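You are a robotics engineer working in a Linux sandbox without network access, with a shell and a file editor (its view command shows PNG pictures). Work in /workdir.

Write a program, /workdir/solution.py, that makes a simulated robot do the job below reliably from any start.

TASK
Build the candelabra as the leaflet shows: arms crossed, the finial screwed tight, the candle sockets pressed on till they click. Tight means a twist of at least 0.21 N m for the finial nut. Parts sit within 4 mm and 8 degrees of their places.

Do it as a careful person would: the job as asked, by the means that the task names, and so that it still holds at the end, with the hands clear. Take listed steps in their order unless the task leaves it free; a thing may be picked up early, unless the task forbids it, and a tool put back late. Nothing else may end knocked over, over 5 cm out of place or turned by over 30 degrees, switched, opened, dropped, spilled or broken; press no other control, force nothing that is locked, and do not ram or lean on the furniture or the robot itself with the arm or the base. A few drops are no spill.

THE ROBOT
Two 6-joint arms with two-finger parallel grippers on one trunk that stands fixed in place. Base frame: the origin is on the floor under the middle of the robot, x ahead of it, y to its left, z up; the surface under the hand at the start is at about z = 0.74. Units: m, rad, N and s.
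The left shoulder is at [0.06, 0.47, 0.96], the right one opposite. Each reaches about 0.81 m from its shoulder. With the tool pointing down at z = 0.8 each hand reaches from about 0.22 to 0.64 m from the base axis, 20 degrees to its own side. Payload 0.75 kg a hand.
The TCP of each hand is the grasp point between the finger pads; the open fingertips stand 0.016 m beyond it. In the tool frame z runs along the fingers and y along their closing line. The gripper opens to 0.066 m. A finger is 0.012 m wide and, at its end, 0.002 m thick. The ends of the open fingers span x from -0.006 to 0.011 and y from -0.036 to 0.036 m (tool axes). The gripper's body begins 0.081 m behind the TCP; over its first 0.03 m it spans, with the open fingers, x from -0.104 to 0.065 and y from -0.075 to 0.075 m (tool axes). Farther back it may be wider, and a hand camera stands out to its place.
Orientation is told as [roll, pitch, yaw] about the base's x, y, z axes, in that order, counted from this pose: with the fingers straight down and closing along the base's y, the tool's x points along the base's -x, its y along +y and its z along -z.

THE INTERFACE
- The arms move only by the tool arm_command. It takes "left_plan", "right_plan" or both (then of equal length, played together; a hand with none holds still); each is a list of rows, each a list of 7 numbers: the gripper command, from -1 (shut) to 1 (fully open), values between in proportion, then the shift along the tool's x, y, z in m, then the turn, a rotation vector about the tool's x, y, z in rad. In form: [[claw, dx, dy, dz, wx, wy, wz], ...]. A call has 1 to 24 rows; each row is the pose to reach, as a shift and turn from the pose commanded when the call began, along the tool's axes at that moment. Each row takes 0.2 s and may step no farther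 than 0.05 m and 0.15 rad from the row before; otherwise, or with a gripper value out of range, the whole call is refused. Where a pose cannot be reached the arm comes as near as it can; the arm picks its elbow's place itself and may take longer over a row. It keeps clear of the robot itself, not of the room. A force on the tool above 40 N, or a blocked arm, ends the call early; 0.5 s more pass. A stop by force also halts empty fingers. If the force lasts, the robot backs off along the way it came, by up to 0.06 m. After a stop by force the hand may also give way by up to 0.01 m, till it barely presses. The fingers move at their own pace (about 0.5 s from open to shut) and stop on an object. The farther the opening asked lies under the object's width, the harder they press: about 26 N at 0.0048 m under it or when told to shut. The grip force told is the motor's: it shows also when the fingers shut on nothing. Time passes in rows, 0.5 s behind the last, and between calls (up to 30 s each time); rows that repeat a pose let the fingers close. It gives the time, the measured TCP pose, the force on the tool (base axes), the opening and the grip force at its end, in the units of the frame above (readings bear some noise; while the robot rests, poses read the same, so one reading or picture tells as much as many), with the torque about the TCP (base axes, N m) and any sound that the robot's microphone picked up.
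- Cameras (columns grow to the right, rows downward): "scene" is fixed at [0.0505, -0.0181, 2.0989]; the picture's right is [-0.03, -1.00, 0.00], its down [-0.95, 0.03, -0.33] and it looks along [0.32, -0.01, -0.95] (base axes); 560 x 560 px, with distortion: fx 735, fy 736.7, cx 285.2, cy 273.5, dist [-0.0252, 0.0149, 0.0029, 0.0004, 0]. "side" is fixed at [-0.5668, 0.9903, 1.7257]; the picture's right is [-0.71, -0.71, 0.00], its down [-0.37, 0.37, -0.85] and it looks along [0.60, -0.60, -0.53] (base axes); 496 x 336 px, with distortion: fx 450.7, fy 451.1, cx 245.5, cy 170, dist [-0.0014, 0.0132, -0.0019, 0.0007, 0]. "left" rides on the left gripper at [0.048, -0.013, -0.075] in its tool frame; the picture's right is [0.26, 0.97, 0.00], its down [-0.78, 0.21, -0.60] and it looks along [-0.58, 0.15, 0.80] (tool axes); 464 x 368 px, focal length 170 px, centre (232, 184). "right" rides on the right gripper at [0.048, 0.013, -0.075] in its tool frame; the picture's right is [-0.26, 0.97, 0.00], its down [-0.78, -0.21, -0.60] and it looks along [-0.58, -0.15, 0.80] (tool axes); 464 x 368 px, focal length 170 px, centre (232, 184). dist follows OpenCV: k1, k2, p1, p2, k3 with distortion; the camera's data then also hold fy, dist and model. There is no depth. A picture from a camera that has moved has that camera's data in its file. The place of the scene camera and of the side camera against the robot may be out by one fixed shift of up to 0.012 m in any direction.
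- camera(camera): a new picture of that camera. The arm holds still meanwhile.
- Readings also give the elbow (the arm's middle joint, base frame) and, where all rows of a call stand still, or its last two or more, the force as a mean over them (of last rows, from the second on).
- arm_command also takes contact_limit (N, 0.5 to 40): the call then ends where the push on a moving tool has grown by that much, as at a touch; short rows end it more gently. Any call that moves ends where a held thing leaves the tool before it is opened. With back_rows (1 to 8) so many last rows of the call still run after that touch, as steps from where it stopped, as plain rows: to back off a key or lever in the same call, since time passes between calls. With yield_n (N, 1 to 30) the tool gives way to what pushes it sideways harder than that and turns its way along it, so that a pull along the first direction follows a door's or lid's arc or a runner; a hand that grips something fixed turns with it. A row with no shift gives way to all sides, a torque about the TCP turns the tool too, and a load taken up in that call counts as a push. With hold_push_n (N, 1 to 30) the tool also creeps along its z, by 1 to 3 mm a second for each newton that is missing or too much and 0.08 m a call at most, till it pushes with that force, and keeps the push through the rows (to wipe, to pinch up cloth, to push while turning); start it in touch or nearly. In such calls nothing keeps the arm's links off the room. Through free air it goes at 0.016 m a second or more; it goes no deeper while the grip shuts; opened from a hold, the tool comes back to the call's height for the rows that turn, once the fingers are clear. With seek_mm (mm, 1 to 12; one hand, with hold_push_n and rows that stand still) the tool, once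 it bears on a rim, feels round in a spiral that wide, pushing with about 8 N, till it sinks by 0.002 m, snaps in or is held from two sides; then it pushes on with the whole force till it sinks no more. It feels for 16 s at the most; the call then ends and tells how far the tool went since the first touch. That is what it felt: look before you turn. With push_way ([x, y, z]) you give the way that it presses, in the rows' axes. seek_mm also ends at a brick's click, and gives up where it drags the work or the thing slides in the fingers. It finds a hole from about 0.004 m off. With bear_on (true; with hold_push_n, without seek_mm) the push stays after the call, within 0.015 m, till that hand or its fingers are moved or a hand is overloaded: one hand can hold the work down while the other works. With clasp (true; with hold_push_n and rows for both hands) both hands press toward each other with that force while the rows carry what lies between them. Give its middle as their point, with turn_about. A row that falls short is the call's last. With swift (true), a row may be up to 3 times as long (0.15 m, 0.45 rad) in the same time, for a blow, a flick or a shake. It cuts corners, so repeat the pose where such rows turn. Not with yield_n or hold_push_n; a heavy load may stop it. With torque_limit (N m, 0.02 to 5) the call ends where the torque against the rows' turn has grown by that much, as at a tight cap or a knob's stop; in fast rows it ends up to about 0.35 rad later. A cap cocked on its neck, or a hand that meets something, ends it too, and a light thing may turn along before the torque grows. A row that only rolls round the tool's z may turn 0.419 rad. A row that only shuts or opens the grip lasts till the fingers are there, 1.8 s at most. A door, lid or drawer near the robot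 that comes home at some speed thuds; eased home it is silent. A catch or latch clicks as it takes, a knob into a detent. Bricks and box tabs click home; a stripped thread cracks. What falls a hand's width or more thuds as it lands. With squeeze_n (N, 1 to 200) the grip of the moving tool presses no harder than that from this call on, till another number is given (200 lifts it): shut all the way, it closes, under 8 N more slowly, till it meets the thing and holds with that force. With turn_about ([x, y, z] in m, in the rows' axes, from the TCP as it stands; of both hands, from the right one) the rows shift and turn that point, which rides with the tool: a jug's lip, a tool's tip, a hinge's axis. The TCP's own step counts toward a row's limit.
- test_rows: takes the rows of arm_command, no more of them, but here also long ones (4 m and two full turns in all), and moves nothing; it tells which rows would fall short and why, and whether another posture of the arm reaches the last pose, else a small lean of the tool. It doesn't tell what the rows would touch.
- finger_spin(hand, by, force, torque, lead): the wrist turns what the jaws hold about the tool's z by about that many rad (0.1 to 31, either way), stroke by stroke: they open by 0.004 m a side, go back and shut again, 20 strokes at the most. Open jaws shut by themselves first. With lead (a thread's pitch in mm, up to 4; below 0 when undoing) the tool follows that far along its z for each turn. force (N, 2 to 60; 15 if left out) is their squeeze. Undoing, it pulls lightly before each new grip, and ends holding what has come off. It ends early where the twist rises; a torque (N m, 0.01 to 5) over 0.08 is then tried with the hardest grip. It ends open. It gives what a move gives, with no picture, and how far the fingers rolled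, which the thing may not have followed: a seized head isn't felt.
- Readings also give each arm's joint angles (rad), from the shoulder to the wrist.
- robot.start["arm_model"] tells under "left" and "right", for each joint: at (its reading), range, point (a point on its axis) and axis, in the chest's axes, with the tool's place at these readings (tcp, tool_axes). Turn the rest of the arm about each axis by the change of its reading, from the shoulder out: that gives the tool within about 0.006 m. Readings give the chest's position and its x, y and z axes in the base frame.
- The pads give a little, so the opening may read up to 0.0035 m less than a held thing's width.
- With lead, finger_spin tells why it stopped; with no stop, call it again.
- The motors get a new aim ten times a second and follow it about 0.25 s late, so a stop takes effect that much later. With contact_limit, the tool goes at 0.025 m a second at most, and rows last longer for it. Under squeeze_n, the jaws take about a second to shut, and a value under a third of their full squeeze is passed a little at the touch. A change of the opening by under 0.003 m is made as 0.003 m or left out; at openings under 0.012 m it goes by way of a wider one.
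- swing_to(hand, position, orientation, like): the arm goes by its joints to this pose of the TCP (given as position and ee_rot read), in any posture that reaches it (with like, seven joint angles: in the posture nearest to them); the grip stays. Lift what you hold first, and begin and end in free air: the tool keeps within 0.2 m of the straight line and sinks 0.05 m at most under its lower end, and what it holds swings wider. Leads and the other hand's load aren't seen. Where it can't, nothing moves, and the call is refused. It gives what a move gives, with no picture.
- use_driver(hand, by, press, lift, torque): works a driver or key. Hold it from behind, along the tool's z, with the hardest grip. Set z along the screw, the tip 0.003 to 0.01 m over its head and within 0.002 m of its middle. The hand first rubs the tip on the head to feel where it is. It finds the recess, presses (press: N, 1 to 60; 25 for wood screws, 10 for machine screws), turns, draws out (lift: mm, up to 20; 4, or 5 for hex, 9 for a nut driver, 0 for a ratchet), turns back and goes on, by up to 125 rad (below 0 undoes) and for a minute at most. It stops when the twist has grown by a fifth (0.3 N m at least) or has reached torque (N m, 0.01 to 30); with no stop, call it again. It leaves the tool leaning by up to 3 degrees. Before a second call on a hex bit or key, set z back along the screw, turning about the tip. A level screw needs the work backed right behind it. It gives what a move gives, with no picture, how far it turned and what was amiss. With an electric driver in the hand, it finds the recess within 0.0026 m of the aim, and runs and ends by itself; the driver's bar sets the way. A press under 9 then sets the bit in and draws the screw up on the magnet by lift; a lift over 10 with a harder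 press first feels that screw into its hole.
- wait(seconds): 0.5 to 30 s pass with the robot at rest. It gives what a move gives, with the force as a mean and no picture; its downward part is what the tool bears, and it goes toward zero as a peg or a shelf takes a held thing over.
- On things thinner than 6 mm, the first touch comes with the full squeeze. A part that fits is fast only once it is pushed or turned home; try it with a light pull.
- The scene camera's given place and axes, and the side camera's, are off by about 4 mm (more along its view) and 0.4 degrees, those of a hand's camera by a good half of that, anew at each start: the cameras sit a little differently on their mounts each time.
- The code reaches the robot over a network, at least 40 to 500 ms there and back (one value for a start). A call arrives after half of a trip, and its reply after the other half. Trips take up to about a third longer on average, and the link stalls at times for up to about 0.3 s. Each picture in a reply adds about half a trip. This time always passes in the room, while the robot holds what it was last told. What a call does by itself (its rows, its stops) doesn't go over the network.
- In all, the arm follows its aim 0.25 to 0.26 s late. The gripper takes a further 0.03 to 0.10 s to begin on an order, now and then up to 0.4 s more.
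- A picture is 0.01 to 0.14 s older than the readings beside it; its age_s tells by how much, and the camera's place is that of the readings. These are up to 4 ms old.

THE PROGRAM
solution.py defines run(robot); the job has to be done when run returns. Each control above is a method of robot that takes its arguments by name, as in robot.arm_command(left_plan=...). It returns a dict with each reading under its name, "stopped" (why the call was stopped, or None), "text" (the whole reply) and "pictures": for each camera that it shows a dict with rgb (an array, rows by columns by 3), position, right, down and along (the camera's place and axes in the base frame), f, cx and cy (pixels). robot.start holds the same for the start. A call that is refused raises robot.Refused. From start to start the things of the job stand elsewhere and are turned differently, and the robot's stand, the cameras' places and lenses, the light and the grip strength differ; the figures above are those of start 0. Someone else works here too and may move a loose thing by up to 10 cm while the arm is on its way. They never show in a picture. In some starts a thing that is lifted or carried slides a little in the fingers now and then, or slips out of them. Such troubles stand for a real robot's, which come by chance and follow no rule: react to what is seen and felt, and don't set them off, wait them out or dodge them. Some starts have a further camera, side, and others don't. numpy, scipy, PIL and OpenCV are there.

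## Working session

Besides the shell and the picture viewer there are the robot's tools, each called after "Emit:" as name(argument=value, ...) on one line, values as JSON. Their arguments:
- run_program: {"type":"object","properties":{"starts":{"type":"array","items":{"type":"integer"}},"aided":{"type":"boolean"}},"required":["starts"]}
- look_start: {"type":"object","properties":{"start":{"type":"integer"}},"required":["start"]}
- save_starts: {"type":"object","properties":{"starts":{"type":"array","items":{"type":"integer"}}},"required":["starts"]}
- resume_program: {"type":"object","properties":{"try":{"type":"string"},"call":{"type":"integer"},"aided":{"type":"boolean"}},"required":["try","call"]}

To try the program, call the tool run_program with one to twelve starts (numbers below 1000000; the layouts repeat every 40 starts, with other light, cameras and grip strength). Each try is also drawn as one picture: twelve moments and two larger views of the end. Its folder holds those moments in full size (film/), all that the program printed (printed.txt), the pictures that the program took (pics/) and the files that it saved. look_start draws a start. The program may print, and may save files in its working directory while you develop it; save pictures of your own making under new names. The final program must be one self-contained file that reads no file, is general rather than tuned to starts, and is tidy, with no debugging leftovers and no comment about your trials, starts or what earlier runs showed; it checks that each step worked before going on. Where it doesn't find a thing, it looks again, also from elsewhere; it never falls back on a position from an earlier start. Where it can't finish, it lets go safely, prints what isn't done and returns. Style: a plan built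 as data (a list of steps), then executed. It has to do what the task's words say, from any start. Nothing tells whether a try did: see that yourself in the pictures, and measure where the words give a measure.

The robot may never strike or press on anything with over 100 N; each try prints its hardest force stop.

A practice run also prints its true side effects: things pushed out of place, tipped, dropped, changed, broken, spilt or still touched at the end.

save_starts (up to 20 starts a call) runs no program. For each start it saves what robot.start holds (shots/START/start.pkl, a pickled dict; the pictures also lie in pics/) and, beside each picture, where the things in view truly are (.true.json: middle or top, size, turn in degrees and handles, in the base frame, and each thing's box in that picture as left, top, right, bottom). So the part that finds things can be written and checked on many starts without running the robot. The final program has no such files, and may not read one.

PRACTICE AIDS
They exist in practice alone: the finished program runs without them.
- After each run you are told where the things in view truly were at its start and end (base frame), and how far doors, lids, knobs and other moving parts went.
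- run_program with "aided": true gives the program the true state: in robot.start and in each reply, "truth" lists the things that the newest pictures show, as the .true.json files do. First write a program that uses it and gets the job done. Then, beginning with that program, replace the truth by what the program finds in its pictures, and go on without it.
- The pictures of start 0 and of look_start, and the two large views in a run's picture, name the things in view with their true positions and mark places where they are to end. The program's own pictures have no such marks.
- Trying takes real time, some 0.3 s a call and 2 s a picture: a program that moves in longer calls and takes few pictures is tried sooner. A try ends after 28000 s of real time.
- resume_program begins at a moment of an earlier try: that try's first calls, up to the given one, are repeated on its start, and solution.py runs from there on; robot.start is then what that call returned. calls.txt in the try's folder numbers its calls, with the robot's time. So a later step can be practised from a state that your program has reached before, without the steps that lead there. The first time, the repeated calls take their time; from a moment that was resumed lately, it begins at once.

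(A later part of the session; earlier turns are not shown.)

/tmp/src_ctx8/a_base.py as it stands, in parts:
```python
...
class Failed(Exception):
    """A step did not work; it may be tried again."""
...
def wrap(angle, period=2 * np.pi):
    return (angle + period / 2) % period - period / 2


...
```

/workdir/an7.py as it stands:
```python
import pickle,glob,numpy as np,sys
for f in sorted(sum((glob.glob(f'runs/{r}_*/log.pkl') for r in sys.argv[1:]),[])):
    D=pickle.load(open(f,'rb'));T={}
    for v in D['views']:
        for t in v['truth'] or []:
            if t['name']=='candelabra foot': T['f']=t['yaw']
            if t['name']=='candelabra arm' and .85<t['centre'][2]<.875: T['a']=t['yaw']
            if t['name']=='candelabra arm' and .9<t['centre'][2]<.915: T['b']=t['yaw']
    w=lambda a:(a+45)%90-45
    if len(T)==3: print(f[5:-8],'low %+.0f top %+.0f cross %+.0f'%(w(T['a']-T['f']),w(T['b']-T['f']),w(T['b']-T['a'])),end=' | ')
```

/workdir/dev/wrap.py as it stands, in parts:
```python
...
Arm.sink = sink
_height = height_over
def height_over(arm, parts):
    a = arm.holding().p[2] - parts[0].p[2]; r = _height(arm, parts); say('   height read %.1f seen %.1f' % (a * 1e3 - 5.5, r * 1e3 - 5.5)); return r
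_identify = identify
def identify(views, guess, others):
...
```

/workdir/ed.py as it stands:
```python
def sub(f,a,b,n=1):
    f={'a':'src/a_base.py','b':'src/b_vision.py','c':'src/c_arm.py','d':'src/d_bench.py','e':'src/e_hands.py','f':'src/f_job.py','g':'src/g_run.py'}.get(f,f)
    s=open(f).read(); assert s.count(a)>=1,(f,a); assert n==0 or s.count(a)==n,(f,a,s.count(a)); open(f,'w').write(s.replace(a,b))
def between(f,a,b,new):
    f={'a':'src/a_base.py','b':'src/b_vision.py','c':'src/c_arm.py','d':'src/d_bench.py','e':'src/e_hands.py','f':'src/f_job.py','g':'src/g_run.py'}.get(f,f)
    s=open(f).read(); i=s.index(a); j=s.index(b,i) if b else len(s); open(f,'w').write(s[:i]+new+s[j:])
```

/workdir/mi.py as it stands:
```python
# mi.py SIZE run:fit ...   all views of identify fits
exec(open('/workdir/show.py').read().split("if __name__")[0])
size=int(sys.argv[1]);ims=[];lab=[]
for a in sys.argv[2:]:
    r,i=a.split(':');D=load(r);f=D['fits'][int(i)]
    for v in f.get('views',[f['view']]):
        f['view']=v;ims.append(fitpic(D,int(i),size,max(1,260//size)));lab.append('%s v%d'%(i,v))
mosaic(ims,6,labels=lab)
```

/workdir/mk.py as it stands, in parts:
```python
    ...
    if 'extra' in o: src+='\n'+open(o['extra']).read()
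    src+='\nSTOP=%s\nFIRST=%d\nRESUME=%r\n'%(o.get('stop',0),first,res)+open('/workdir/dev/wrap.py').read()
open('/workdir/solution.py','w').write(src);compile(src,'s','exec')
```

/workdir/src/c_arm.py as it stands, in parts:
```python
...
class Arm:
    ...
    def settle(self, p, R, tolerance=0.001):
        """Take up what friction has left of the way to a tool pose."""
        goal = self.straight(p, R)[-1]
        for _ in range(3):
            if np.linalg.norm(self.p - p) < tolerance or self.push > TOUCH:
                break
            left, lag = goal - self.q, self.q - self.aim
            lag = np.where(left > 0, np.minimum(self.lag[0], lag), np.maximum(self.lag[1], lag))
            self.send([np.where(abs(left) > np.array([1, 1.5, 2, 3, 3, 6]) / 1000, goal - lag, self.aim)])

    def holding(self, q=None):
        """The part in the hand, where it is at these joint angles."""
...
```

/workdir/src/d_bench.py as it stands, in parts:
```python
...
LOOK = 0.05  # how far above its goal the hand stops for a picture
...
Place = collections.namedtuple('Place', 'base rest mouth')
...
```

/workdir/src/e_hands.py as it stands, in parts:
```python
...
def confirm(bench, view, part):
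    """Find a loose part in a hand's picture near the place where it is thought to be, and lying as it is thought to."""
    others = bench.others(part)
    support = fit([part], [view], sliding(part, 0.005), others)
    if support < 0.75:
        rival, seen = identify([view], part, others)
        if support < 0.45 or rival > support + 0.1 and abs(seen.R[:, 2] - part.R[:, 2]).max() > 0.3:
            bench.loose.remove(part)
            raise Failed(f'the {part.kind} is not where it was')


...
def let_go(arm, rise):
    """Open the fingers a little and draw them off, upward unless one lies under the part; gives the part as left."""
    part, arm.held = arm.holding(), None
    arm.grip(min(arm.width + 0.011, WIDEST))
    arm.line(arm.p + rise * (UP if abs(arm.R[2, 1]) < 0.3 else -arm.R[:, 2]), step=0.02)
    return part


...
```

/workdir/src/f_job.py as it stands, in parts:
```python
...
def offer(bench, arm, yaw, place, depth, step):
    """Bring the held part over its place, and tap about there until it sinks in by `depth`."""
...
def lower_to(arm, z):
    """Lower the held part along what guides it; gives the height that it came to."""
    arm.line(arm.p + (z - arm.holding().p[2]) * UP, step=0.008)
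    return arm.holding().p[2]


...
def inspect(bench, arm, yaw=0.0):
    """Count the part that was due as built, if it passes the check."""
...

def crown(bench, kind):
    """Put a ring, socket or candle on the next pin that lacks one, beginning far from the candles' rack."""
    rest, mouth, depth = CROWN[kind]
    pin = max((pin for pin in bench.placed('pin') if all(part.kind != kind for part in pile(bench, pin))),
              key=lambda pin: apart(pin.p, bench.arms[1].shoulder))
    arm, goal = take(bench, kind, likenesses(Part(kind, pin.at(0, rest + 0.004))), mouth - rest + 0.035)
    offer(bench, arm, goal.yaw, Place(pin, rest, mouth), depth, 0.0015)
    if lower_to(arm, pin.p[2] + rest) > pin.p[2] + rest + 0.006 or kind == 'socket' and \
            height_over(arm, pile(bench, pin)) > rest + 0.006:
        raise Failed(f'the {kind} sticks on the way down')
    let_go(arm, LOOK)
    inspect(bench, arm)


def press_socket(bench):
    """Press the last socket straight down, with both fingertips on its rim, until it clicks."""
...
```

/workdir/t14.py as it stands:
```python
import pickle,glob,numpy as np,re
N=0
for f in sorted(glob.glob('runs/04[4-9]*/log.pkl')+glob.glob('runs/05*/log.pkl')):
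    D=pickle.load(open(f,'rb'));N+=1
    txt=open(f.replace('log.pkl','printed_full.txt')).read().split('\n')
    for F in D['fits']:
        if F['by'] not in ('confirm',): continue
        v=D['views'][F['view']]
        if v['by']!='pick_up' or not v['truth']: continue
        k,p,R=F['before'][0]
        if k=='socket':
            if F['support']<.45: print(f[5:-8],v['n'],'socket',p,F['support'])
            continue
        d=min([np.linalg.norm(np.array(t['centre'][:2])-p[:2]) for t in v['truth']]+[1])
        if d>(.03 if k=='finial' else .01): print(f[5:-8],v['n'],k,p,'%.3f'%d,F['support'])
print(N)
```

Emit:
run_program(starts=[22,28,29,30,33,34,35,36,37,38,39], aided=true)

```text
start 22: the program ran to its end; ended at 1407 s after 845 calls; force stops 0; side effects: none; picture: runs/057_start22/film.png
truly, at the start (base frame, m): candelabra foot middle [0.341, 0.062, 0.824], turned -95.0 degrees; faceted bead middle [0.471, 0.373, 0.754], turned 15.0 degrees; gem spacer middle [0.41, 0.363, 0.746], turned 67.0 degrees; faceted bead middle [0.508, 0.163, 0.754], turned -162.0 degrees; candelabra arm middle [0.315, 0.206, 0.763], turned 4.0 degrees; faceted bead middle [0.552, 0.364, 0.754], turned 87.0 degrees; candelabra arm middle [0.341, 0.289, 0.763], turned 12.0 degrees; drip ring middle [0.229, -0.112, 0.747], turned 87.0 degrees; taper candle middle [0.504, -0.133, 0.8], turned -93.0 degrees; drip ring middle [0.352, -0.404, 0.747], turned -151.0 degrees; taper candle middle [0.501, -0.184, 0.8], turned -93.0 degrees; drip ring middle [0.473, 0.002, 0.747], turned -30.0 degrees; taper candle middle [0.498, -0.236, 0.8], turned -93.0 degrees; drip ring middle [0.303, -0.193, 0.747], turned -36.0 degrees; taper candle middle [0.495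, -0.288, 0.8], turned -93.0 degrees; finial nut middle [0.226, 0.125, 0.755], turned 93.0 degrees
truly, at the end (base frame, m): candelabra foot middle [0.328, 0.034, 0.824], turned -104.0 degrees; faceted bead middle [0.329, 0.035, 0.871], turned 85.0 degrees; gem spacer middle [0.329, 0.035, 0.808], turned 175.0 degrees; faceted bead middle [0.328, 0.035, 0.829], turned -72.0 degrees; candelabra arm middle [0.328, 0.035, 0.866], turned -16.0 degrees; faceted bead middle [0.328, 0.035, 0.788], turned 112.0 degrees; candelabra arm middle [0.328, 0.035, 0.908], turned 74.0 degrees; drip ring middle [0.302, -0.056, 0.924], turned 166.0 degrees; taper candle middle [0.302, -0.056, 0.991], turned -94.0 degrees; drip ring middle [0.237, 0.06, 0.882], turned -153.0 degrees; taper candle middle [0.237, 0.06, 0.949], turned -73.0 degrees; drip ring middle [0.355, 0.125, 0.924], turned 59.0 degrees; taper candle middle [0.419, 0.009, 0.949], turned -173.0 degrees; drip ring middle [0.42, 0.008, 0.882], turned -135.0 degrees; taper candle middle [0.355, 0.126, 0.991], turned -163.0 degrees; finial nut middle [0.328, 0.034, 0.921], turned 58.0 degrees
[159 311s] Could not thread the first purple bead: the purple bead is not where it was.
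[502 853s] The finial is tightened to 0.39 N m.
[845 1407s] The candelabra is built.
[842 1396s] == step 27 take the hands away real 754
end real 756

start 28: the program ran to its end; ended at 1244 s after 782 calls; force stops 0; side effects: none; picture: runs/057_start28/film.png
truly, at the start (base frame, m): candelabra foot middle [0.302, -0.062, 0.824], turned 87.0 degrees; faceted bead middle [0.247, 0.187, 0.754], turned 112.0 degrees; gem spacer middle [0.231, 0.27, 0.746], turned 15.0 degrees; faceted bead middle [0.396, 0.267, 0.754], turned -155.0 degrees; candelabra arm middle [0.321, 0.079, 0.763], turned 166.0 degrees; faceted bead middle [0.331, 0.165, 0.754], turned 83.0 degrees; candelabra arm middle [0.5, 0.157, 0.763], turned 84.0 degrees; drip ring middle [0.235, -0.427, 0.747], turned 119.0 degrees; taper candle middle [0.458, -0.222, 0.8], turned -90.0 degrees; drip ring middle [0.203, -0.292, 0.747], turned 110.0 degrees; taper candle middle [0.458, -0.274, 0.8], turned -90.0 degrees; drip ring middle [0.309, -0.274, 0.747], turned 4.0 degrees; taper candle middle [0.458, -0.326, 0.8], turned -90.0 degrees; drip ring middle [0.501, -0.471, 0.747], turned 151.0 degrees; taper candle middle [0.458, -0.378, 0.8], turned -90.0 degrees; finial nut middle [0.4, 0.173, 0.755], turned -177.0 degrees
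truly, at the end (base frame, m): candelabra foot middle [0.304, 0.029, 0.824], turned 73.0 degrees; faceted bead middle [0.304, 0.029, 0.871], turned 160.0 degrees; gem spacer middle [0.304, 0.029, 0.808], turned 134.0 degrees; faceted bead middle [0.304, 0.029, 0.829], turned -65.0 degrees; candelabra arm middle [0.304, 0.029, 0.866], turned -110.0 degrees; faceted bead middle [0.304, 0.029, 0.788], turned 173.0 degrees; candelabra arm middle [0.304, 0.029, 0.908], turned -19.0 degrees; drip ring middle [0.272, -0.061, 0.882], turned -1.0 degrees; taper candle middle [0.393, -0.002, 0.991], turned 70.0 degrees; drip ring middle [0.215, 0.06, 0.924], turned -40.0 degrees; taper candle middle [0.214, 0.059, 0.991], turned 89.0 degrees; drip ring middle [0.393, -0.002, 0.924], turned 114.0 degrees; taper candle middle [0.272, -0.061, 0.949], turned -141.0 degrees; drip ring middle [0.336, 0.118, 0.882], turned 60.0 degrees; taper candle middle [0.336, 0.118, 0.949], turned -171.0 degrees; finial nut middle [0.304, 0.029, 0.921], turned -65.0 degrees
[414 666s] The finial is tightened to 0.40 N m.
[782 1244s] The candelabra is built.
[779 1234s] == step 27 take the hands away real 695
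end real 698

start 29: the program ran to its end; ended at 1311 s after 771 calls; force stops 0; side effects: none; picture: runs/057_start29/film.png
truly, at the start (base frame, m): candelabra foot middle [0.523, 0.054, 0.824], turned 13.0 degrees; faceted bead middle [0.384, 0.407, 0.754], turned -58.0 degrees; gem spacer middle [0.383, 0.274, 0.746], turned 177.0 degrees; faceted bead middle [0.452, 0.273, 0.754], turned 96.0 degrees; candelabra arm middle [0.349, 0.135, 0.763], turned 86.0 degrees; faceted bead middle [0.293, 0.342, 0.754], turned -76.0 degrees; candelabra arm middle [0.527, 0.196, 0.763], turned -174.0 degrees; drip ring middle [0.312, -0.088, 0.747], turned 134.0 degrees; taper candle middle [0.523, -0.101, 0.8], turned -93.0 degrees; drip ring middle [0.343, -0.228, 0.747], turned -5.0 degrees; taper candle middle [0.52, -0.153, 0.8], turned -93.0 degrees; drip ring middle [0.656, -0.223, 0.747], turned -46.0 degrees; taper candle middle [0.517, -0.205, 0.8], turned -93.0 degrees; drip ring middle [0.638, -0.097, 0.747], turned 29.0 degrees; taper candle middle [0.514, -0.257, 0.8], turned -93.0 degrees; finial nut middle [0.535, 0.281, 0.755], turned -146.0 degrees
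truly, at the end (base frame, m): candelabra foot middle [0.319, 0.02, 0.824], turned 25.0 degrees; faceted bead middle [0.319, 0.02, 0.788], turned 2.0 degrees; gem spacer middle [0.318, 0.02, 0.808], turned 98.0 degrees; faceted bead middle [0.318, 0.02, 0.829], turned 134.0 degrees; candelabra arm middle [0.319, 0.02, 0.866], turned 24.0 degrees; faceted bead middle [0.318, 0.02, 0.871], turned -126.0 degrees; candelabra arm middle [0.318, 0.02, 0.908], turned 114.0 degrees; drip ring middle [0.406, 0.059, 0.882], turned 42.0 degrees; taper candle middle [0.232, -0.019, 0.949], turned -63.0 degrees; drip ring middle [0.28, 0.106, 0.924], turned -86.0 degrees; taper candle middle [0.357, -0.067, 0.991], turned -84.0 degrees; drip ring middle [0.357, -0.067, 0.924], turned -7.0 degrees; taper candle middle [0.28, 0.107, 0.991], turned -144.0 degrees; drip ring middle [0.232, -0.018, 0.882], turned -75.0 degrees; taper candle middle [0.405, 0.059, 0.949], turned -153.0 degrees; finial nut middle [0.319, 0.02, 0.921], turned -160.0 degrees
[416 723s] The finial is tightened to 0.40 N m.
[771 1311s] The candelabra is built.
[768 1301s] == step 27 take the hands away real 705
end real 707

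start 30: the program ran to its end; ended at 1365 s after 887 calls; force stops 0; side effects: none; picture: runs/057_start30/film.png
truly, at the start (base frame, m): candelabra foot middle [0.49, 0.186, 0.824], turned -94.0 degrees; faceted bead middle [0.352, 0.359, 0.754], turned 53.0 degrees; gem spacer middle [0.304, 0.258, 0.746], turned 164.0 degrees; faceted bead middle [0.349, 0.444, 0.754], turned 33.0 degrees; candelabra arm middle [0.462, 0.301, 0.763], turned 0.0 degrees; faceted bead middle [0.542, 0.529, 0.754], turned -120.0 degrees; candelabra arm middle [0.548, 0.431, 0.763], turned -179.0 degrees; drip ring middle [0.644, 0.139, 0.747], turned 73.0 degrees; taper candle middle [0.502, 0.043, 0.8], turned -73.0 degrees; drip ring middle [0.348, -0.039, 0.747], turned -118.0 degrees; taper candle middle [0.517, -0.007, 0.8], turned -73.0 degrees; drip ring middle [0.329, 0.146, 0.747], turned 158.0 degrees; taper candle middle [0.532, -0.057, 0.8], turned -73.0 degrees; drip ring middle [0.337, -0.149, 0.747], turned -178.0 degrees; taper candle middle [0.547, -0.107, 0.8], turned -73.0 degrees; finial nut middle [0.446, 0.535, 0.755], turned -83.0 degrees
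truly, at the end (base frame, m): candelabra foot middle [0.307, 0.035, 0.824], turned -157.0 degrees; faceted bead middle [0.308, 0.036, 0.871], turned 172.0 degrees; gem spacer middle [0.307, 0.036, 0.808], turned 12.0 degrees; faceted bead middle [0.307, 0.035, 0.829], turned -153.0 degrees; candelabra arm middle [0.307, 0.035, 0.866], turned 112.0 degrees; faceted bead middle [0.307, 0.036, 0.788], turned -131.0 degrees; candelabra arm middle [0.307, 0.035, 0.908], turned -157.0 degrees; drip ring middle [0.22, -0.002, 0.924], turned 73.0 degrees; taper candle middle [0.22, -0.002, 0.991], turned -34.0 degrees; drip ring middle [0.343, -0.052, 0.882], turned 73.0 degrees; taper candle middle [0.395, 0.072, 0.991], turned -83.0 degrees; drip ring middle [0.395, 0.072, 0.924], turned -21.0 degrees; taper candle middle [0.343, -0.053, 0.949], turned 146.0 degrees; drip ring middle [0.272, 0.124, 0.882], turned 53.0 degrees; taper candle middle [0.271, 0.123, 0.949], turned -33.0 degrees; finial nut middle [0.307, 0.035, 0.921], turned -164.0 degrees
[201 326s] Could not thread the second purple bead: the purple bead is not where it was.
[436 686s] The finial is tightened to 0.38 N m.
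[887 1365s] The candelabra is built.
[884 1356s] == step 27 take the hands away real 730
end real 732

start 33: the program ran to its end; ended at 1267 s after 820 calls; force stops 0; side effects: none; picture: runs/057_start33/film.png
truly, at the start (base frame, m): candelabra foot middle [0.432, 0.083, 0.824], turned 44.0 degrees; faceted bead middle [0.568, 0.15, 0.754], turned -173.0 degrees; gem spacer middle [0.277, 0.402, 0.746], turned -98.0 degrees; faceted bead middle [0.333, 0.424, 0.754], turned -80.0 degrees; candelabra arm middle [0.471, 0.255, 0.763], turned -15.0 degrees; faceted bead middle [0.253, 0.495, 0.754], turned -48.0 degrees; candelabra arm middle [0.408, 0.336, 0.763], turned 2.0 degrees; drip ring middle [0.249, -0.032, 0.747], turned 2.0 degrees; taper candle middle [0.473, -0.062, 0.8], turned -100.0 degrees; drip ring middle [0.28, -0.111, 0.747], turned -69.0 degrees; taper candle middle [0.465, -0.114, 0.8], turned -100.0 degrees; drip ring middle [0.59, -0.305, 0.747], turned 73.0 degrees; taper candle middle [0.456, -0.165, 0.8], turned -100.0 degrees; drip ring middle [0.565, -0.186, 0.747], turned 69.0 degrees; taper candle middle [0.447, -0.216, 0.8], turned -100.0 degrees; finial nut middle [0.287, 0.199, 0.755], turned 104.0 degrees
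truly, at the end (base frame, m): candelabra foot middle [0.331, 0.024, 0.824], turned 30.0 degrees; faceted bead middle [0.331, 0.023, 0.788], turned -153.0 degrees; gem spacer middle [0.332, 0.024, 0.808], turned -9.0 degrees; faceted bead middle [0.331, 0.023, 0.829], turned 87.0 degrees; candelabra arm middle [0.331, 0.024, 0.866], turned 121.0 degrees; faceted bead middle [0.331, 0.024, 0.871], turned 120.0 degrees; candelabra arm middle [0.331, 0.024, 0.908], turned 31.0 degrees; drip ring middle [0.38, -0.057, 0.882], turned 81.0 degrees; taper candle middle [0.25, -0.026, 0.991], turned -139.0 degrees; drip ring middle [0.412, 0.073, 0.924], turned -179.0 degrees; taper candle middle [0.38, -0.058, 0.949], turned -131.0 degrees; drip ring middle [0.282, 0.105, 0.882], turned 83.0 degrees; taper candle middle [0.282, 0.105, 0.949], turned -164.0 degrees; drip ring middle [0.25, -0.026, 0.924], turned 114.0 degrees; taper candle middle [0.412, 0.073, 0.991], turned -179.0 degrees; finial nut middle [0.331, 0.024, 0.921], turned 129.0 degrees
[481 771s] The finial is tightened to 0.39 N m.
[820 1267s] The candelabra is built.
[817 1258s] == step 27 take the hands away real 699
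end real 702

start 34: the program ran to its end; ended at 1091 s after 733 calls; force stops 0; side effects: none; picture: runs/057_start34/film.png
truly, at the start (base frame, m): candelabra foot middle [0.409, -0.005, 0.824], turned -102.0 degrees; faceted bead middle [0.465, 0.326, 0.754], turned -60.0 degrees; gem spacer middle [0.243, 0.187, 0.746], turned 27.0 degrees; faceted bead middle [0.413, 0.137, 0.754], turned 143.0 degrees; candelabra arm middle [0.593, 0.112, 0.763], turned -100.0 degrees; faceted bead middle [0.567, 0.341, 0.754], turned -130.0 degrees; candelabra arm middle [0.413, 0.221, 0.763], turned -1.0 degrees; drip ring middle [0.329, 0.141, 0.747], turned -78.0 degrees; taper candle middle [0.488, -0.135, 0.8], turned -83.0 degrees; drip ring middle [0.324, -0.409, 0.747], turned -60.0 degrees; taper candle middle [0.494, -0.187, 0.8], turned -83.0 degrees; drip ring middle [0.489, 0.14, 0.747], turned -22.0 degrees; taper candle middle [0.501, -0.238, 0.8], turned -83.0 degrees; drip ring middle [0.62, -0.125, 0.747], turned -121.0 degrees; taper candle middle [0.507, -0.29, 0.8], turned -83.0 degrees; finial nut middle [0.387, 0.393, 0.755], turned -3.0 degrees
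truly, at the end (base frame, m): candelabra foot middle [0.331, 0.026, 0.824], turned -125.0 degrees; faceted bead middle [0.331, 0.025, 0.788], turned 10.0 degrees; gem spacer middle [0.331, 0.026, 0.808], turned 165.0 degrees; faceted bead middle [0.33, 0.026, 0.829], turned -127.0 degrees; candelabra arm middle [0.331, 0.026, 0.908], turned -37.0 degrees; faceted bead middle [0.33, 0.026, 0.871], turned -61.0 degrees; candelabra arm middle [0.331, 0.026, 0.866], turned 54.0 degrees; drip ring middle [0.386, 0.103, 0.882], turned 5.0 degrees; taper candle middle [0.274, -0.051, 0.949], turned -83.0 degrees; drip ring middle [0.406, -0.032, 0.924], turned -130.0 degrees; taper candle middle [0.406, -0.032, 0.991], turned -93.0 degrees; drip ring middle [0.256, 0.084, 0.924], turned -72.0 degrees; taper candle middle [0.255, 0.083, 0.991], turned -136.0 degrees; drip ring middle [0.275, -0.05, 0.882], turned -80.0 degrees; taper candle middle [0.386, 0.102, 0.949], turned -153.0 degrees; finial nut middle [0.331, 0.026, 0.921], turned 35.0 degrees
[399 604s] The finial is tightened to 0.39 N m.
[733 1091s] The candelabra is built.
[730 1082s] == step 27 take the hands away real 618
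end real 620

start 35: the program ran to its end; ended at 1340 s after 816 calls; force stops 0; side effects: none; picture: runs/057_start35/film.png
truly, at the start (base frame, m): candelabra foot middle [0.305, 0.044, 0.824], turned 89.0 degrees; faceted bead middle [0.215, 0.407, 0.754], turned -176.0 degrees; gem spacer middle [0.258, 0.171, 0.746], turned -135.0 degrees; faceted bead middle [0.385, 0.156, 0.754], turned 172.0 degrees; candelabra arm middle [0.35, 0.265, 0.763], turned 8.0 degrees; faceted bead middle [0.39, 0.433, 0.754], turned 89.0 degrees; candelabra arm middle [0.3, 0.338, 0.763], turned 173.0 degrees; drip ring middle [0.462, 0.135, 0.747], turned -26.0 degrees; taper candle middle [0.462, -0.098, 0.8], turned -93.0 degrees; drip ring middle [0.213, -0.157, 0.747], turned -68.0 degrees; taper candle middle [0.459, -0.149, 0.8], turned -93.0 degrees; drip ring middle [0.306, -0.193, 0.747], turned -106.0 degrees; taper candle middle [0.457, -0.201, 0.8], turned -93.0 degrees; drip ring middle [0.305, -0.302, 0.747], turned 81.0 degrees; taper candle middle [0.454, -0.253, 0.8], turned -93.0 degrees; finial nut middle [0.327, 0.439, 0.755], turned 17.0 degrees
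truly, at the end (base frame, m): candelabra foot middle [0.31, 0.033, 0.824], turned 90.0 degrees; faceted bead middle [0.31, 0.033, 0.871], turned 7.0 degrees; gem spacer middle [0.309, 0.033, 0.808], turned 27.0 degrees; faceted bead middle [0.31, 0.033, 0.829], turned -131.0 degrees; candelabra arm middle [0.31, 0.033, 0.866], turned 3.0 degrees; faceted bead middle [0.309, 0.033, 0.788], turned -90.0 degrees; candelabra arm middle [0.31, 0.033, 0.908], turned -89.0 degrees; drip ring middle [0.308, 0.128, 0.924], turned 35.0 degrees; taper candle middle [0.311, -0.062, 0.991], turned -173.0 degrees; drip ring middle [0.311, -0.063, 0.924], turned -179.0 degrees; taper candle middle [0.215, 0.028, 0.949], turned -63.0 degrees; drip ring middle [0.404, 0.037, 0.882], turned 144.0 degrees; taper candle middle [0.404, 0.037, 0.949], turned -163.0 degrees; drip ring middle [0.214, 0.028, 0.882], turned 101.0 degrees; taper candle middle [0.307, 0.127, 0.991], turned -166.0 degrees; finial nut middle [0.31, 0.033, 0.921], turned 132.0 degrees
[95 159s] Could not thread the first purple bead: the purple bead is not where it was.
[166 291s] Could not thread the pink bead: the pink bead is not where it was.
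[459 774s] The finial is tightened to 0.41 N m.
[816 1340s] The candelabra is built.
[813 1330s] == step 27 take the hands away real 725
end real 727

start 36: the program ran to its end; ended at 1525 s after 919 calls; force stops 0; side effects: none; picture: runs/057_start36/film.png
truly, at the start (base frame, m): candelabra foot middle [0.47, 0.175, 0.824], turned -166.0 degrees; faceted bead middle [0.316, 0.421, 0.754], turned 141.0 degrees; gem spacer middle [0.33, 0.238, 0.746], turned 136.0 degrees; faceted bead middle [0.6, 0.226, 0.754], turned 112.0 degrees; candelabra arm middle [0.413, 0.321, 0.763], turned 5.0 degrees; faceted bead middle [0.544, 0.419, 0.754], turned -5.0 degrees; candelabra arm middle [0.413, 0.501, 0.763], turned -12.0 degrees; drip ring middle [0.55, 0.034, 0.747], turned -126.0 degrees; taper candle middle [0.53, -0.061, 0.8], turned -91.0 degrees; drip ring middle [0.326, 0.117, 0.747], turned 77.0 degrees; taper candle middle [0.529, -0.113, 0.8], turned -91.0 degrees; drip ring middle [0.357, -0.323, 0.747], turned -150.0 degrees; taper candle middle [0.528, -0.165, 0.8], turned -91.0 degrees; drip ring middle [0.422, -0.06, 0.747], turned -153.0 degrees; taper candle middle [0.527, -0.217, 0.8], turned -91.0 degrees; finial nut middle [0.638, 0.41, 0.755], turned 163.0 degrees
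truly, at the end (base frame, m): candelabra foot middle [0.326, 0.031, 0.824], turned -170.0 degrees; faceted bead middle [0.326, 0.031, 0.871], turned 42.0 degrees; gem spacer middle [0.326, 0.032, 0.808], turned 169.0 degrees; faceted bead middle [0.326, 0.03, 0.829], turned 72.0 degrees; candelabra arm middle [0.326, 0.031, 0.866], turned 10.0 degrees; faceted bead middle [0.326, 0.031, 0.788], turned 54.0 degrees; candelabra arm middle [0.326, 0.031, 0.908], turned -78.0 degrees; drip ring middle [0.346, -0.062, 0.924], turned -116.0 degrees; taper candle middle [0.345, -0.062, 0.991], turned -82.0 degrees; drip ring middle [0.306, 0.124, 0.924], turned 142.0 degrees; taper candle middle [0.232, 0.015, 0.949], turned -81.0 degrees; drip ring middle [0.232, 0.015, 0.882], turned 150.0 degrees; taper candle middle [0.419, 0.046, 0.949], turned -142.0 degrees; drip ring middle [0.42, 0.047, 0.882], turned -163.0 degrees; taper candle middle [0.306, 0.123, 0.991], turned -132.0 degrees; finial nut middle [0.326, 0.031, 0.921], turned 14.0 degrees
[232 369s]   ! arm_command ['heard: thud', 'stopped in row 9 (left hand): the held thing left the tool; the commanded pose is now the measured one']
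[232 369s] Could not thread the second purple bead: stopped in row 9 (left hand): the held thing left the tool; the commanded pose is now the measured
[507 844s] The finial is tightened to 0.39 N m.
[691 1148s]   ! arm_command ['heard: thud', 'stopped in row 5 (right hand): the held thing left the tool; the commanded pose is now the measured one']
[691 1148s] Could not put on socket 3: stopped in row 5 (right hand): the held thing left the tool; the commanded pose is now the measured one.
[919 1525s] The candelabra is built.
[916 1516s] == step 27 take the hands away real 781
end real 784

start 37: the program ran to its end; ended at 1625 s after 1002 calls; force stops 0; side effects: none; picture: runs/057_start37/film.png
truly, at the start (base frame, m): candelabra foot middle [0.415, 0.101, 0.824], turned -90.0 degrees; faceted bead middle [0.363, 0.493, 0.754], turned 71.0 degrees; gem spacer middle [0.381, 0.429, 0.746], turned 44.0 degrees; faceted bead middle [0.274, 0.484, 0.754], turned -40.0 degrees; candelabra arm middle [0.573, 0.238, 0.763], turned -107.0 degrees; faceted bead middle [0.44, 0.223, 0.754], turned 36.0 degrees; candelabra arm middle [0.398, 0.37, 0.763], turned 0.0 degrees; drip ring middle [0.285, 0.258, 0.747], turned 7.0 degrees; taper candle middle [0.486, -0.051, 0.8], turned -95.0 degrees; drip ring middle [0.431, -0.298, 0.747], turned 135.0 degrees; taper candle middle [0.481, -0.103, 0.8], turned -95.0 degrees; drip ring middle [0.368, -0.142, 0.747], turned 1.0 degrees; taper candle middle [0.476, -0.155, 0.8], turned -95.0 degrees; drip ring middle [0.278, -0.05, 0.747], turned 152.0 degrees; taper candle middle [0.472, -0.207, 0.8], turned -95.0 degrees; finial nut middle [0.438, 0.551, 0.755], turned 149.0 degrees
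truly, at the end (base frame, m): candelabra foot middle [0.328, 0.034, 0.824], turned -109.0 degrees; faceted bead middle [0.328, 0.034, 0.871], turned 141.0 degrees; gem spacer middle [0.327, 0.034, 0.808], turned -156.0 degrees; faceted bead middle [0.327, 0.034, 0.829], turned 17.0 degrees; candelabra arm middle [0.328, 0.034, 0.866], turned -111.0 degrees; faceted bead middle [0.328, 0.033, 0.788], turned 125.0 degrees; candelabra arm middle [0.328, 0.034, 0.908], turned 159.0 degrees; drip ring middle [0.361, 0.123, 0.882], turned -156.0 degrees; taper candle middle [0.294, -0.055, 0.949], turned -126.0 degrees; drip ring middle [0.294, -0.055, 0.882], turned 45.0 degrees; taper candle middle [0.239, 0.068, 0.991], turned -75.0 degrees; drip ring middle [0.417, 0.0, 0.924], turned 122.0 degrees; taper candle middle [0.417, 0.001, 0.991], turned -175.0 degrees; drip ring middle [0.24, 0.068, 0.924], turned 141.0 degrees; taper candle middle [0.361, 0.122, 0.949], turned -165.0 degrees; finial nut middle [0.328, 0.034, 0.921], turned 34.0 degrees
[185 305s]   ! arm_command ['stopped in row 5 (left hand): the held thing left the tool; the commanded pose is now the measured one']
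[185 305s] Could not thread the first arm: stopped in row 5 (left hand): the held thing left the tool; the commanded pose is now the measured one.
[280 462s]   ! arm_command ['stopped in row 5 (left hand): the held thing left the tool; the commanded pose is now the measured one']
[280 462s] Could not thread the second arm across the first: stopped in row 5 (left hand): the held thing left the tool; the commanded pose is now the
[311 535s]   ! arm_command ['stopped in row 18 (left hand): the held thing left the tool; the commanded pose is now the measured one']
[311 535s] Could not thread the second arm across the first: stopped in row 18 (left hand): the held thing left the tool; the commanded pose is now th
[548 909s] The finial is tightened to 0.42 N m.
[727 1180s]   ! arm_command ['heard: thud', 'stopped in row 6 (right hand): the held thing left the tool; the commanded pose is now the measured one']
[727 1180s] Could not put on socket 3: stopped in row 6 (right hand): the held thing left the tool; the commanded pose is now the measured one.
[1002 1625s] The candelabra is built.
[999 1617s] == step 27 take the hands away real 858
end real 860

start 38: the program ran to its end; ended at 1573 s after 872 calls; force stops 0; side effects: none; picture: runs/057_start38/film.png
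truly, at the start (base frame, m): candelabra foot middle [0.421, 0.047, 0.824], turned -84.0 degrees; faceted bead middle [0.483, 0.191, 0.754], turned -55.0 degrees; gem spacer middle [0.574, 0.112, 0.746], turned -102.0 degrees; faceted bead middle [0.515, 0.308, 0.754], turned 78.0 degrees; candelabra arm middle [0.333, 0.19, 0.763], turned 178.0 degrees; faceted bead middle [0.282, 0.307, 0.754], turned 85.0 degrees; candelabra arm middle [0.529, 0.484, 0.763], turned -93.0 degrees; drip ring middle [0.286, -0.055, 0.747], turned -148.0 degrees; taper candle middle [0.509, -0.123, 0.8], turned -91.0 degrees; drip ring middle [0.402, -0.37, 0.747], turned -160.0 degrees; taper candle middle [0.509, -0.175, 0.8], turned -91.0 degrees; drip ring middle [0.264, -0.278, 0.747], turned -145.0 degrees; taper candle middle [0.508, -0.227, 0.8], turned -91.0 degrees; drip ring middle [0.408, -0.086, 0.747], turned -41.0 degrees; taper candle middle [0.507, -0.279, 0.8], turned -91.0 degrees; finial nut middle [0.348, 0.262, 0.755], turned 157.0 degrees
truly, at the end (base frame, m): candelabra foot middle [0.302, 0.043, 0.824], turned -77.0 degrees; faceted bead middle [0.301, 0.044, 0.788], turned 34.0 degrees; gem spacer middle [0.302, 0.042, 0.808], turned -115.0 degrees; faceted bead middle [0.302, 0.044, 0.829], turned 158.0 degrees; candelabra arm middle [0.301, 0.043, 0.866], turned -164.0 degrees; faceted bead middle [0.301, 0.044, 0.871], turned 65.0 degrees; candelabra arm middle [0.301, 0.043, 0.908], turned 105.0 degrees; drip ring middle [0.325, -0.049, 0.924], turned -168.0 degrees; taper candle middle [0.325, -0.049, 0.991], turned -71.0 degrees; drip ring middle [0.277, 0.135, 0.924], turned 120.0 degrees; taper candle middle [0.21, 0.017, 0.949], turned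 -161.0 degrees; drip ring middle [0.393, 0.069, 0.882], turned 145.0 degrees; taper candle middle [0.393, 0.068, 0.949], turned -160.0 degrees; drip ring middle [0.21, 0.018, 0.882], turned -152.0 degrees; taper candle middle [0.277, 0.135, 0.991], turned -148.0 degrees; finial nut middle [0.302, 0.043, 0.921], turned 44.0 degrees
[114 222s] Could not thread the spacer: the spacer is not where it was.
[484 886s] The finial is tightened to 0.40 N m.
[695 1261s] Could not put on socket 3: the socket sticks on the way down.
[872 1573s] The candelabra is built.
[869 1563s] == step 27 take the hands away real 807
end real 809

start 39: the program ran to its end; ended at 1534 s after 863 calls; force stops 0; side effects: none; picture: runs/057_start39/film.png
truly, at the start (base frame, m): candelabra foot middle [0.538, 0.206, 0.824], turned -99.0 degrees; faceted bead middle [0.42, 0.222, 0.754], turned -102.0 degrees; gem spacer middle [0.61, 0.41, 0.746], turned -52.0 degrees; faceted bead middle [0.328, 0.23, 0.754], turned 25.0 degrees; candelabra arm middle [0.402, 0.004, 0.763], turned -80.0 degrees; faceted bead middle [0.25, 0.514, 0.754], turned 149.0 degrees; candelabra arm middle [0.37, 0.413, 0.763], turned -57.0 degrees; drip ring middle [0.277, -0.012, 0.747], turned -55.0 degrees; taper candle middle [0.497, 0.012, 0.8], turned -91.0 degrees; drip ring middle [0.312, 0.077, 0.747], turned 161.0 degrees; taper candle middle [0.496, -0.04, 0.8], turned -91.0 degrees; drip ring middle [0.277, 0.161, 0.747], turned -9.0 degrees; taper candle middle [0.495, -0.092, 0.8], turned -91.0 degrees; drip ring middle [0.381, -0.315, 0.747], turned 121.0 degrees; taper candle middle [0.495, -0.144, 0.8], turned -91.0 degrees; finial nut middle [0.325, 0.559, 0.755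], turned 46.0 degrees
truly, at the end (base frame, m): candelabra foot middle [0.306, 0.016, 0.824], turned -116.0 degrees; faceted bead middle [0.305, 0.015, 0.788], turned 97.0 degrees; gem spacer middle [0.305, 0.015, 0.808], turned -162.0 degrees; faceted bead middle [0.305, 0.015, 0.829], turned -80.0 degrees; candelabra arm middle [0.306, 0.016, 0.866], turned 65.0 degrees; faceted bead middle [0.305, 0.016, 0.871], turned -61.0 degrees; candelabra arm middle [0.306, 0.015, 0.908], turned 154.0 degrees; drip ring middle [0.265, -0.07, 0.882], turned -44.0 degrees; taper candle middle [0.346, 0.102, 0.949], turned -71.0 degrees; drip ring middle [0.39, -0.026, 0.924], turned -130.0 degrees; taper candle middle [0.265, -0.07, 0.949], turned -120.0 degrees; drip ring middle [0.346, 0.102, 0.882], turned -159.0 degrees; taper candle middle [0.221, 0.057, 0.991], turned -61.0 degrees; drip ring middle [0.221, 0.058, 0.924], turned -18.0 degrees; taper candle middle [0.39, -0.027, 0.991], turned -84.0 degrees; finial nut middle [0.306, 0.016, 0.921], turned -131.0 degrees
[493 885s] The finial is tightened to 0.39 N m.
[863 1534s] The candelabra is built.
[860 1525s] == step 27 take the hands away real 784
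end real 786
```

```bash
cd /workdir; grep -h "height read" runs/057*/printed_full.txt | awk '{printf "%s/%s ", $5, $7}'; echo; sed -i "s/glob.glob('runs\/04\[4-9\]\*\/log.pkl')+glob.glob('runs\/05\*\/log.pkl')/glob.glob('runs\/057*\/log.pkl')/" t14.py; python t14.py | cut -c1-100; for s in 22 30 35 38; do grep -B4 -A0 "Could not" runs/057_start$s/printed_full.txt | cut -c1-160; done
```

```text
1.8/2.9 0.2/1.2 1.1/1.0 1.8/1.6 0.4/0.4 0.2/0.9 1.5/0.6 0.3/0.3 0.7/0.6 -1.0/-0.3 0.8/3.3 1.9/2.2 0.8/0.3 -1.6/-1.5 -0.5/-1.6 -0.9/-0.7 4.2/4.6 3.0/1.8 2.7/2.5 2.8/2.4 0.4/0.4 1.2/0.8 1.0/0.9 0.8/1.7 2.1/2.8 0.3/0.7 -1.0/0.1 1.0/2.3 1.5/2.4 0.1/0.1 -0.4/0.8 0.0/1.0 1.1/0.3 0.4/0.9 0.9/1.9 1.6/2.5 0.5/0.2 1.1/-0.8 2.9/7.7 2.2/3.0 0.9/0.9 1.0/0.5 1.1/1.7 1.9/1.4 0.3/1.4 
057_start30 201 purple bead [0.34871575 0.3612618  0.74      ] 0.056 0.29556197
057_start37 246 arm [0.39673261 0.35372907 0.75440883] 0.024 0.6548199
057_start37 304 arm [0.44835315 0.3319818  0.75440883] 0.025 0.63294387
057_start37 327 arm [0.41562961 0.26652263 0.75440883] 0.024 0.6510502
057_start38 114 spacer [0.57183295 0.10816735 0.74      ] 0.056 0.12162728
11
[157 305s] == step 3 thread the first purple bead real 212
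[157 305s]   pick purple bead [0.4702 0.373 ] left cost 0.02 lean 0.00 -> [0.3236 0.0349 0.8388]
[159 311s]    fit 44 confirm purple bead sup 0.72 d [0.5 0.2 0. ] [0. 0. 0.]
[159 311s]    fit 45 identify purple bead 1 views sup 0.84 [0.4708 0.3734 0.7576] tilt 55 yaw 72
[159 311s] Could not thread the first purple bead: the purple bead is not where it was.
[199 322s] == step 7 thread the second purple bead real 204
[199 322s]   pick purple bead [0.3487 0.3613] left cost 0.07 lean 0.15 -> [0.3037 0.0378 0.8681]
[201 326s]    fit 51 confirm purple bead sup 0.30 d [0.6 3.  0. ] [0. 0. 0.]
[201 326s]    fit 52 identify purple bead 1 views sup 0.41 [0.3489 0.3565 0.7579] tilt 90 yaw 68
[201 326s] Could not thread the second purple bead: the purple bead is not where it was.
[93 156s] == step 3 thread the first purple bead real 136
[93 156s]   pick purple bead [0.3901 0.4376] left cost 0.05 lean 0.00 -> [0.3082 0.0368 0.8399]
[95 159s]    fit 12 confirm purple bead sup 0.71 d [-0.  1.  0.] [0. 0. 0.]
[95 159s]    fit 13 identify purple bead 1 views sup 0.84 [0.3906 0.4384 0.7576] tilt 55 yaw 32
[95 159s] Could not thread the first purple bead: the purple bead is not where it was.
--
[164 285s] == step 5 thread the pink bead real 197
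[164 285s]   pick pink bead [0.3868 0.1608] left cost 0.02 lean 0.00 -> [0.3124 0.0371 0.8388]
[166 291s]    fit 52 confirm pink bead sup 0.75 d [-0.5  0.1  0. ] [0. 0. 0.]
[166 291s]    fit 53 identify pink bead 1 views sup 0.86 [0.3863 0.1605 0.7576] tilt 55 yaw -170
[166 291s] Could not thread the pink bead: the pink bead is not where it was.
[112 217s] == step 4 thread the spacer real 154
[112 217s]   pick spacer [0.5718 0.1082] left cost 0.56 lean 0.45 -> [0.2981 0.0415 0.8394]
[114 222s]    fit 20 confirm spacer sup 0.12 d [1.3 2.7 0. ] [0. 0. 0.]
[114 222s]    fit 21 identify spacer 1 views sup 0.22 [0.5672 0.1039 0.7557] tilt 90 yaw -125
[114 222s] Could not thread the spacer: the spacer is not where it was.
--
[693 1260s]    sink from [0.2096 0.0171 0.898 ] to [0.2078 0.0157 0.884 ] want 0.8840 F [-0.6, -0.8, 1.7]
[695 1261s]    fit 238 gauge socket sup 1.00 d [-0.1 -0.1  0.1] [-0.1  0.   0. ]
[695 1261s]    fit 239 height_over pin sup 0.69 d [-1.  -1.7 -4.8] [0. 0. 0.]
[695 1261s]    height read 2.9 seen 7.7
[695 1261s] Could not put on socket 3: the socket sticks on the way down.
```

```bash
cd /workdir && python mi.py 300 057_start22:44 057_start22:45 057_start35:12 057_start35:13 057_start35:52 057_start38:239
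```

```text
(no output)
```

View /workdir/v/m.png

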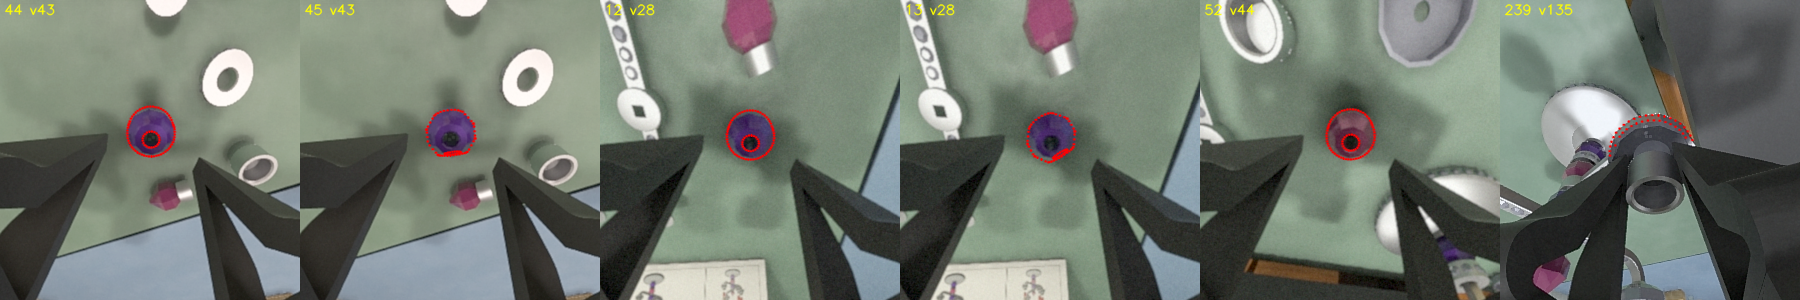

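```bash
cd /workdir && python an6.py 053 054 056 057 | tail -32
```

```text
/057_start33 620 low 3.0 F 9.8
/057_start33 658 low 2.7 F 7.9
/057_start33 693 low 2.8 F 11.9
/057_start34 549 low 1.3 F 11.5
/057_start34 589 low 1.0 F 9.8
/057_start34 621 low 0.8 F 7.7
/057_start35 585 low 2.1 F 11.8
/057_start36 623 low 1.4 F 8.2
/057_start36 807 low 0.1 F 8.7
/057_start37 699 low 0.5 F 7.8
/057_start37 890 low 1.6 F 8.8
/057_start38 693 low 2.9 F 12.7
/057_start38 723 low 2.2 F 8.2
/057_start39 606 low 0.9 F 9.1
/057_start39 650 low 1.2 F 12.0
/057_start39 686 low 1.9 F 11.6
/057_start39 739 low 0.3 F 11.5
('candle', 'F') 141 [-1.   0.1  0.8  2.   8.2 10.4 14. ]
('candle', 'from') 173 [-1.9  0.5  2.6  4.8  7.   7.8  8. ]
('candle', 'in') 141 [-12.2 -11.2 -10.2  -8.1  -6.2  -5.4  -5.2]
('candle', 'low') 141 [-3.9 -3.3 -2.5 -0.8  0.9  2.9 11.9]
('candle', 'miss') 32 [-5.  -4.9 -4.8 -3.6 -2.4 -2.1 -1.9]
('ring', 'F') 147 [ 0.1  0.7  1.5  5.8 11.  12.9 13.4]
('ring', 'from') 154 [-1.7 -0.8  1.9  5.7  7.6  9.   9.8]
('ring', 'in') 147 [-12.7 -11.2 -10.2  -7.   -5.2  -4.4  -4.3]
('ring', 'low') 147 [-2.2 -1.2 -0.4  0.5  2.1  3.1  5.1]
('ring', 'miss') 7 [-3.9 -3.9 -3.8 -3.6  0.7  2.1  2.4]
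('socket', 'F') 143 [-0.9  1.2  2.   6.7 10.8 12.1 15.3]
('socket', 'from') 202 [-1.5 -0.4  1.8  5.5  7.8  8.7 14.2]
('socket', 'in') 143 [-11.2 -10.   -9.2  -7.2  -4.9  -4.2  -4.1]
('socket', 'low') 143 [-1.7 -1.3 -0.4  0.7  2.3  4.2  5.7]
('socket', 'miss') 59 [-4.  -3.9 -3.6 -2.2 -0.3  2.8 10. ]
```

```bash
cd /workdir && python an7.py 057; cat > /tmp/e3.py <<'E'
from ed import *
between('f','def height_over','def crown(bench, kind):','')
between('f',"    offer(bench, arm, goal.yaw, Place(pin, rest, mouth), depth, 0.0015)","    let_go(arm, LOOK)\n    inspect(bench, arm)\n\n\ndef press",'''    for _ in range(3):
        offer(bench, arm, goal.yaw, Place(pin, rest, mouth), depth, 0.0015)
        if lower_to(arm, pin.p[2] + rest) < pin.p[2] + rest + 0.0045:
            break
        lower_to(arm, pin.p[2] + mouth + 0.02)
    else:
        raise Failed(f'the {kind} sticks on the way down')
''')
between('dev/wrap.py','_height = height_over','_identify = identify','')
sub('e',"    if support < 0.75:\n","    if support < 0.68:\n")
sub('e',"rival > support + 0.1 and","rival > support + 0.12 and")
E
python /tmp/e3.py; grep -v "fit \|sink" runs/057_start37/printed_full.txt | cut -c1-170 | sed -n 14,50p
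```

```text
057_start22 low -2 top -2 cross +0 | 057_start28 low -3 top -2 cross +1 | 057_start29 low -1 top -1 cross +0 | 057_start30 low -1 top +0 cross +1 | 057_start33 low +1 top +1 cross +0 | 057_start34 low -1 top -2 cross -1 | 057_start35 low +3 top +1 cross -2 | 057_start36 low +0 top +2 cross +2 | 057_start37 low -2 top -2 cross +0 | 057_start38 low +3 top +2 cross -1 | 057_start39 low +1 top +0 cross -1 | [144 240s]   held [ 1.5  0.1 19.8] w 0.0306 gf 33.3
[155 260s] == step 5 thread the pink bead real 178
[155 260s]   pick pink bead [0.2727 0.4836] left cost 0.17 lean 0.30 -> [0.326  0.0337 0.8387]
[165 273s]   held [-1.   0.1 23.4] w 0.0354 gf 33.1
[177 293s] == step 6 thread the first arm real 194
[177 293s]   pick arm [0.3959 0.3694] left cost 0.49 lean 0.00 -> [0.3259 0.0339 0.8527]
[185 305s]   ! arm_command ['stopped in row 5 (left hand): the held thing left the tool; the commanded pose is now the measured one']
[185 305s] Could not thread the first arm: stopped in row 5 (left hand): the held thing left the tool; the commanded pose is now the measured one.
[199 336s]   scan [('foot', 326, 34, 0.48), ('rack', 477, -131, 0.76), ('arm', 571, 238, 0.91), ('purp', 361, 492, 0.89), ('fini', 416, 562, 0.84, 'lying'), ('ring', 283,
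[199 336s] == step 6 thread the first arm real 220
[199 336s]   pick arm [0.5707 0.2378] left cost 0.54 lean 0.15 -> [0.3259 0.0339 0.8527]
[210 351s]   held [ 0.1 -0.2 18.2] w 0.0282 gf 33.3
[222 369s] == step 7 thread the second purple bead real 233
[222 369s]   pick purple bead [0.3612 0.4923] left cost 0.07 lean 0.15 -> [0.3257 0.034  0.8669]
[232 381s]   held [ 2.5 -0.2 20.9] w 0.0357 gf 33.3
[244 400s] == step 8 thread the second arm across the first real 247
[244 400s]   pick arm [0.3967 0.3537] left cost 1.91 lean 0.00 -> [0.39   0.3595 0.7493]
[251 412s]   held [ 1.2  8.4 10.7] w 0.0133 gf 33.7
[269 448s]   scan [('foot', 326, 34, 0.48), ('rack', 477, -131, 0.76), ('fini', 416, 562, 0.84, 'lying'), ('ring', 283, 258, 0.68), ('sock', 276, -207, 0.79), ('sock', 31
[269 448s]   pick arm [0.3957 0.3678] left cost 0.49 lean 0.00 -> [0.3257 0.034  0.8957]
[279 460s]   held [ 0.9 -0.2 19.7] w 0.0282 gf 32.8
[280 462s]   ! arm_command ['stopped in row 5 (left hand): the held thing left the tool; the commanded pose is now the measured one']
[280 462s] Could not thread the second arm across the first: stopped in row 5 (left hand): the held thing left the tool; the commanded pose is now the measured one.
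[301 509s]   scan [('foot', 326, 34, 0.48), ('rack', 477, -131, 0.76), ('fini', 416, 562, 0.84, 'lying'), ('ring', 283, 258, 0.68), ('sock', 276, -207, 0.79), ('sock', 31
[301 509s] == step 8 thread the second arm across the first real 303
[301 509s]   pick arm [0.4484 0.332 ] left cost 1.91 lean 0.00 -> [0.45   0.3295 0.7493]
[309 526s]   held [-0.1 -7.6 15. ] w 0.0133 gf 32.8
[311 535s]   ! arm_command ['stopped in row 18 (left hand): the held thing left the tool; the commanded pose is now the measured one']
[311 535s] Could not thread the second arm across the first: stopped in row 18 (left hand): the held thing left the tool; the commanded pose is now the measured one.
[325 564s]   scan [('foot', 326, 34, 0.48), ('rack', 477, -131, 0.76), ('fini', 416, 562, 0.84, 'lying'), ('ring', 283, 258, 0.68), ('sock', 276, -207, 0.79), ('sock', 31
[325 564s] == step 8 thread the second arm across the first real 331
[325 564s]   pick arm [0.4156 0.2665] left cost 1.88 lean 0.00 -> [0.4239 0.2673 0.7493]
[332 576s]   held [-0.   8.5 11. ] w 0.0133 gf 33.2
[350 614s]   scan [('foot', 326, 34, 0.48), ('rack', 477, -131, 0.76), ('fini', 416, 562, 0.84, 'lying'), ('ring', 283, 258, 0.68), ('sock', 276, -207, 0.79), ('sock', 31
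[350 614s]   pick arm [0.4327 0.2684] left cost 0.48 lean 0.00 -> [0.3257 0.034  0.8957]
[358 625s]   held [ 0.3 -0.3 18.2] w 0.0282 gf 33.2
[369 643s] == step 9 start the finial on its thread real 372
```

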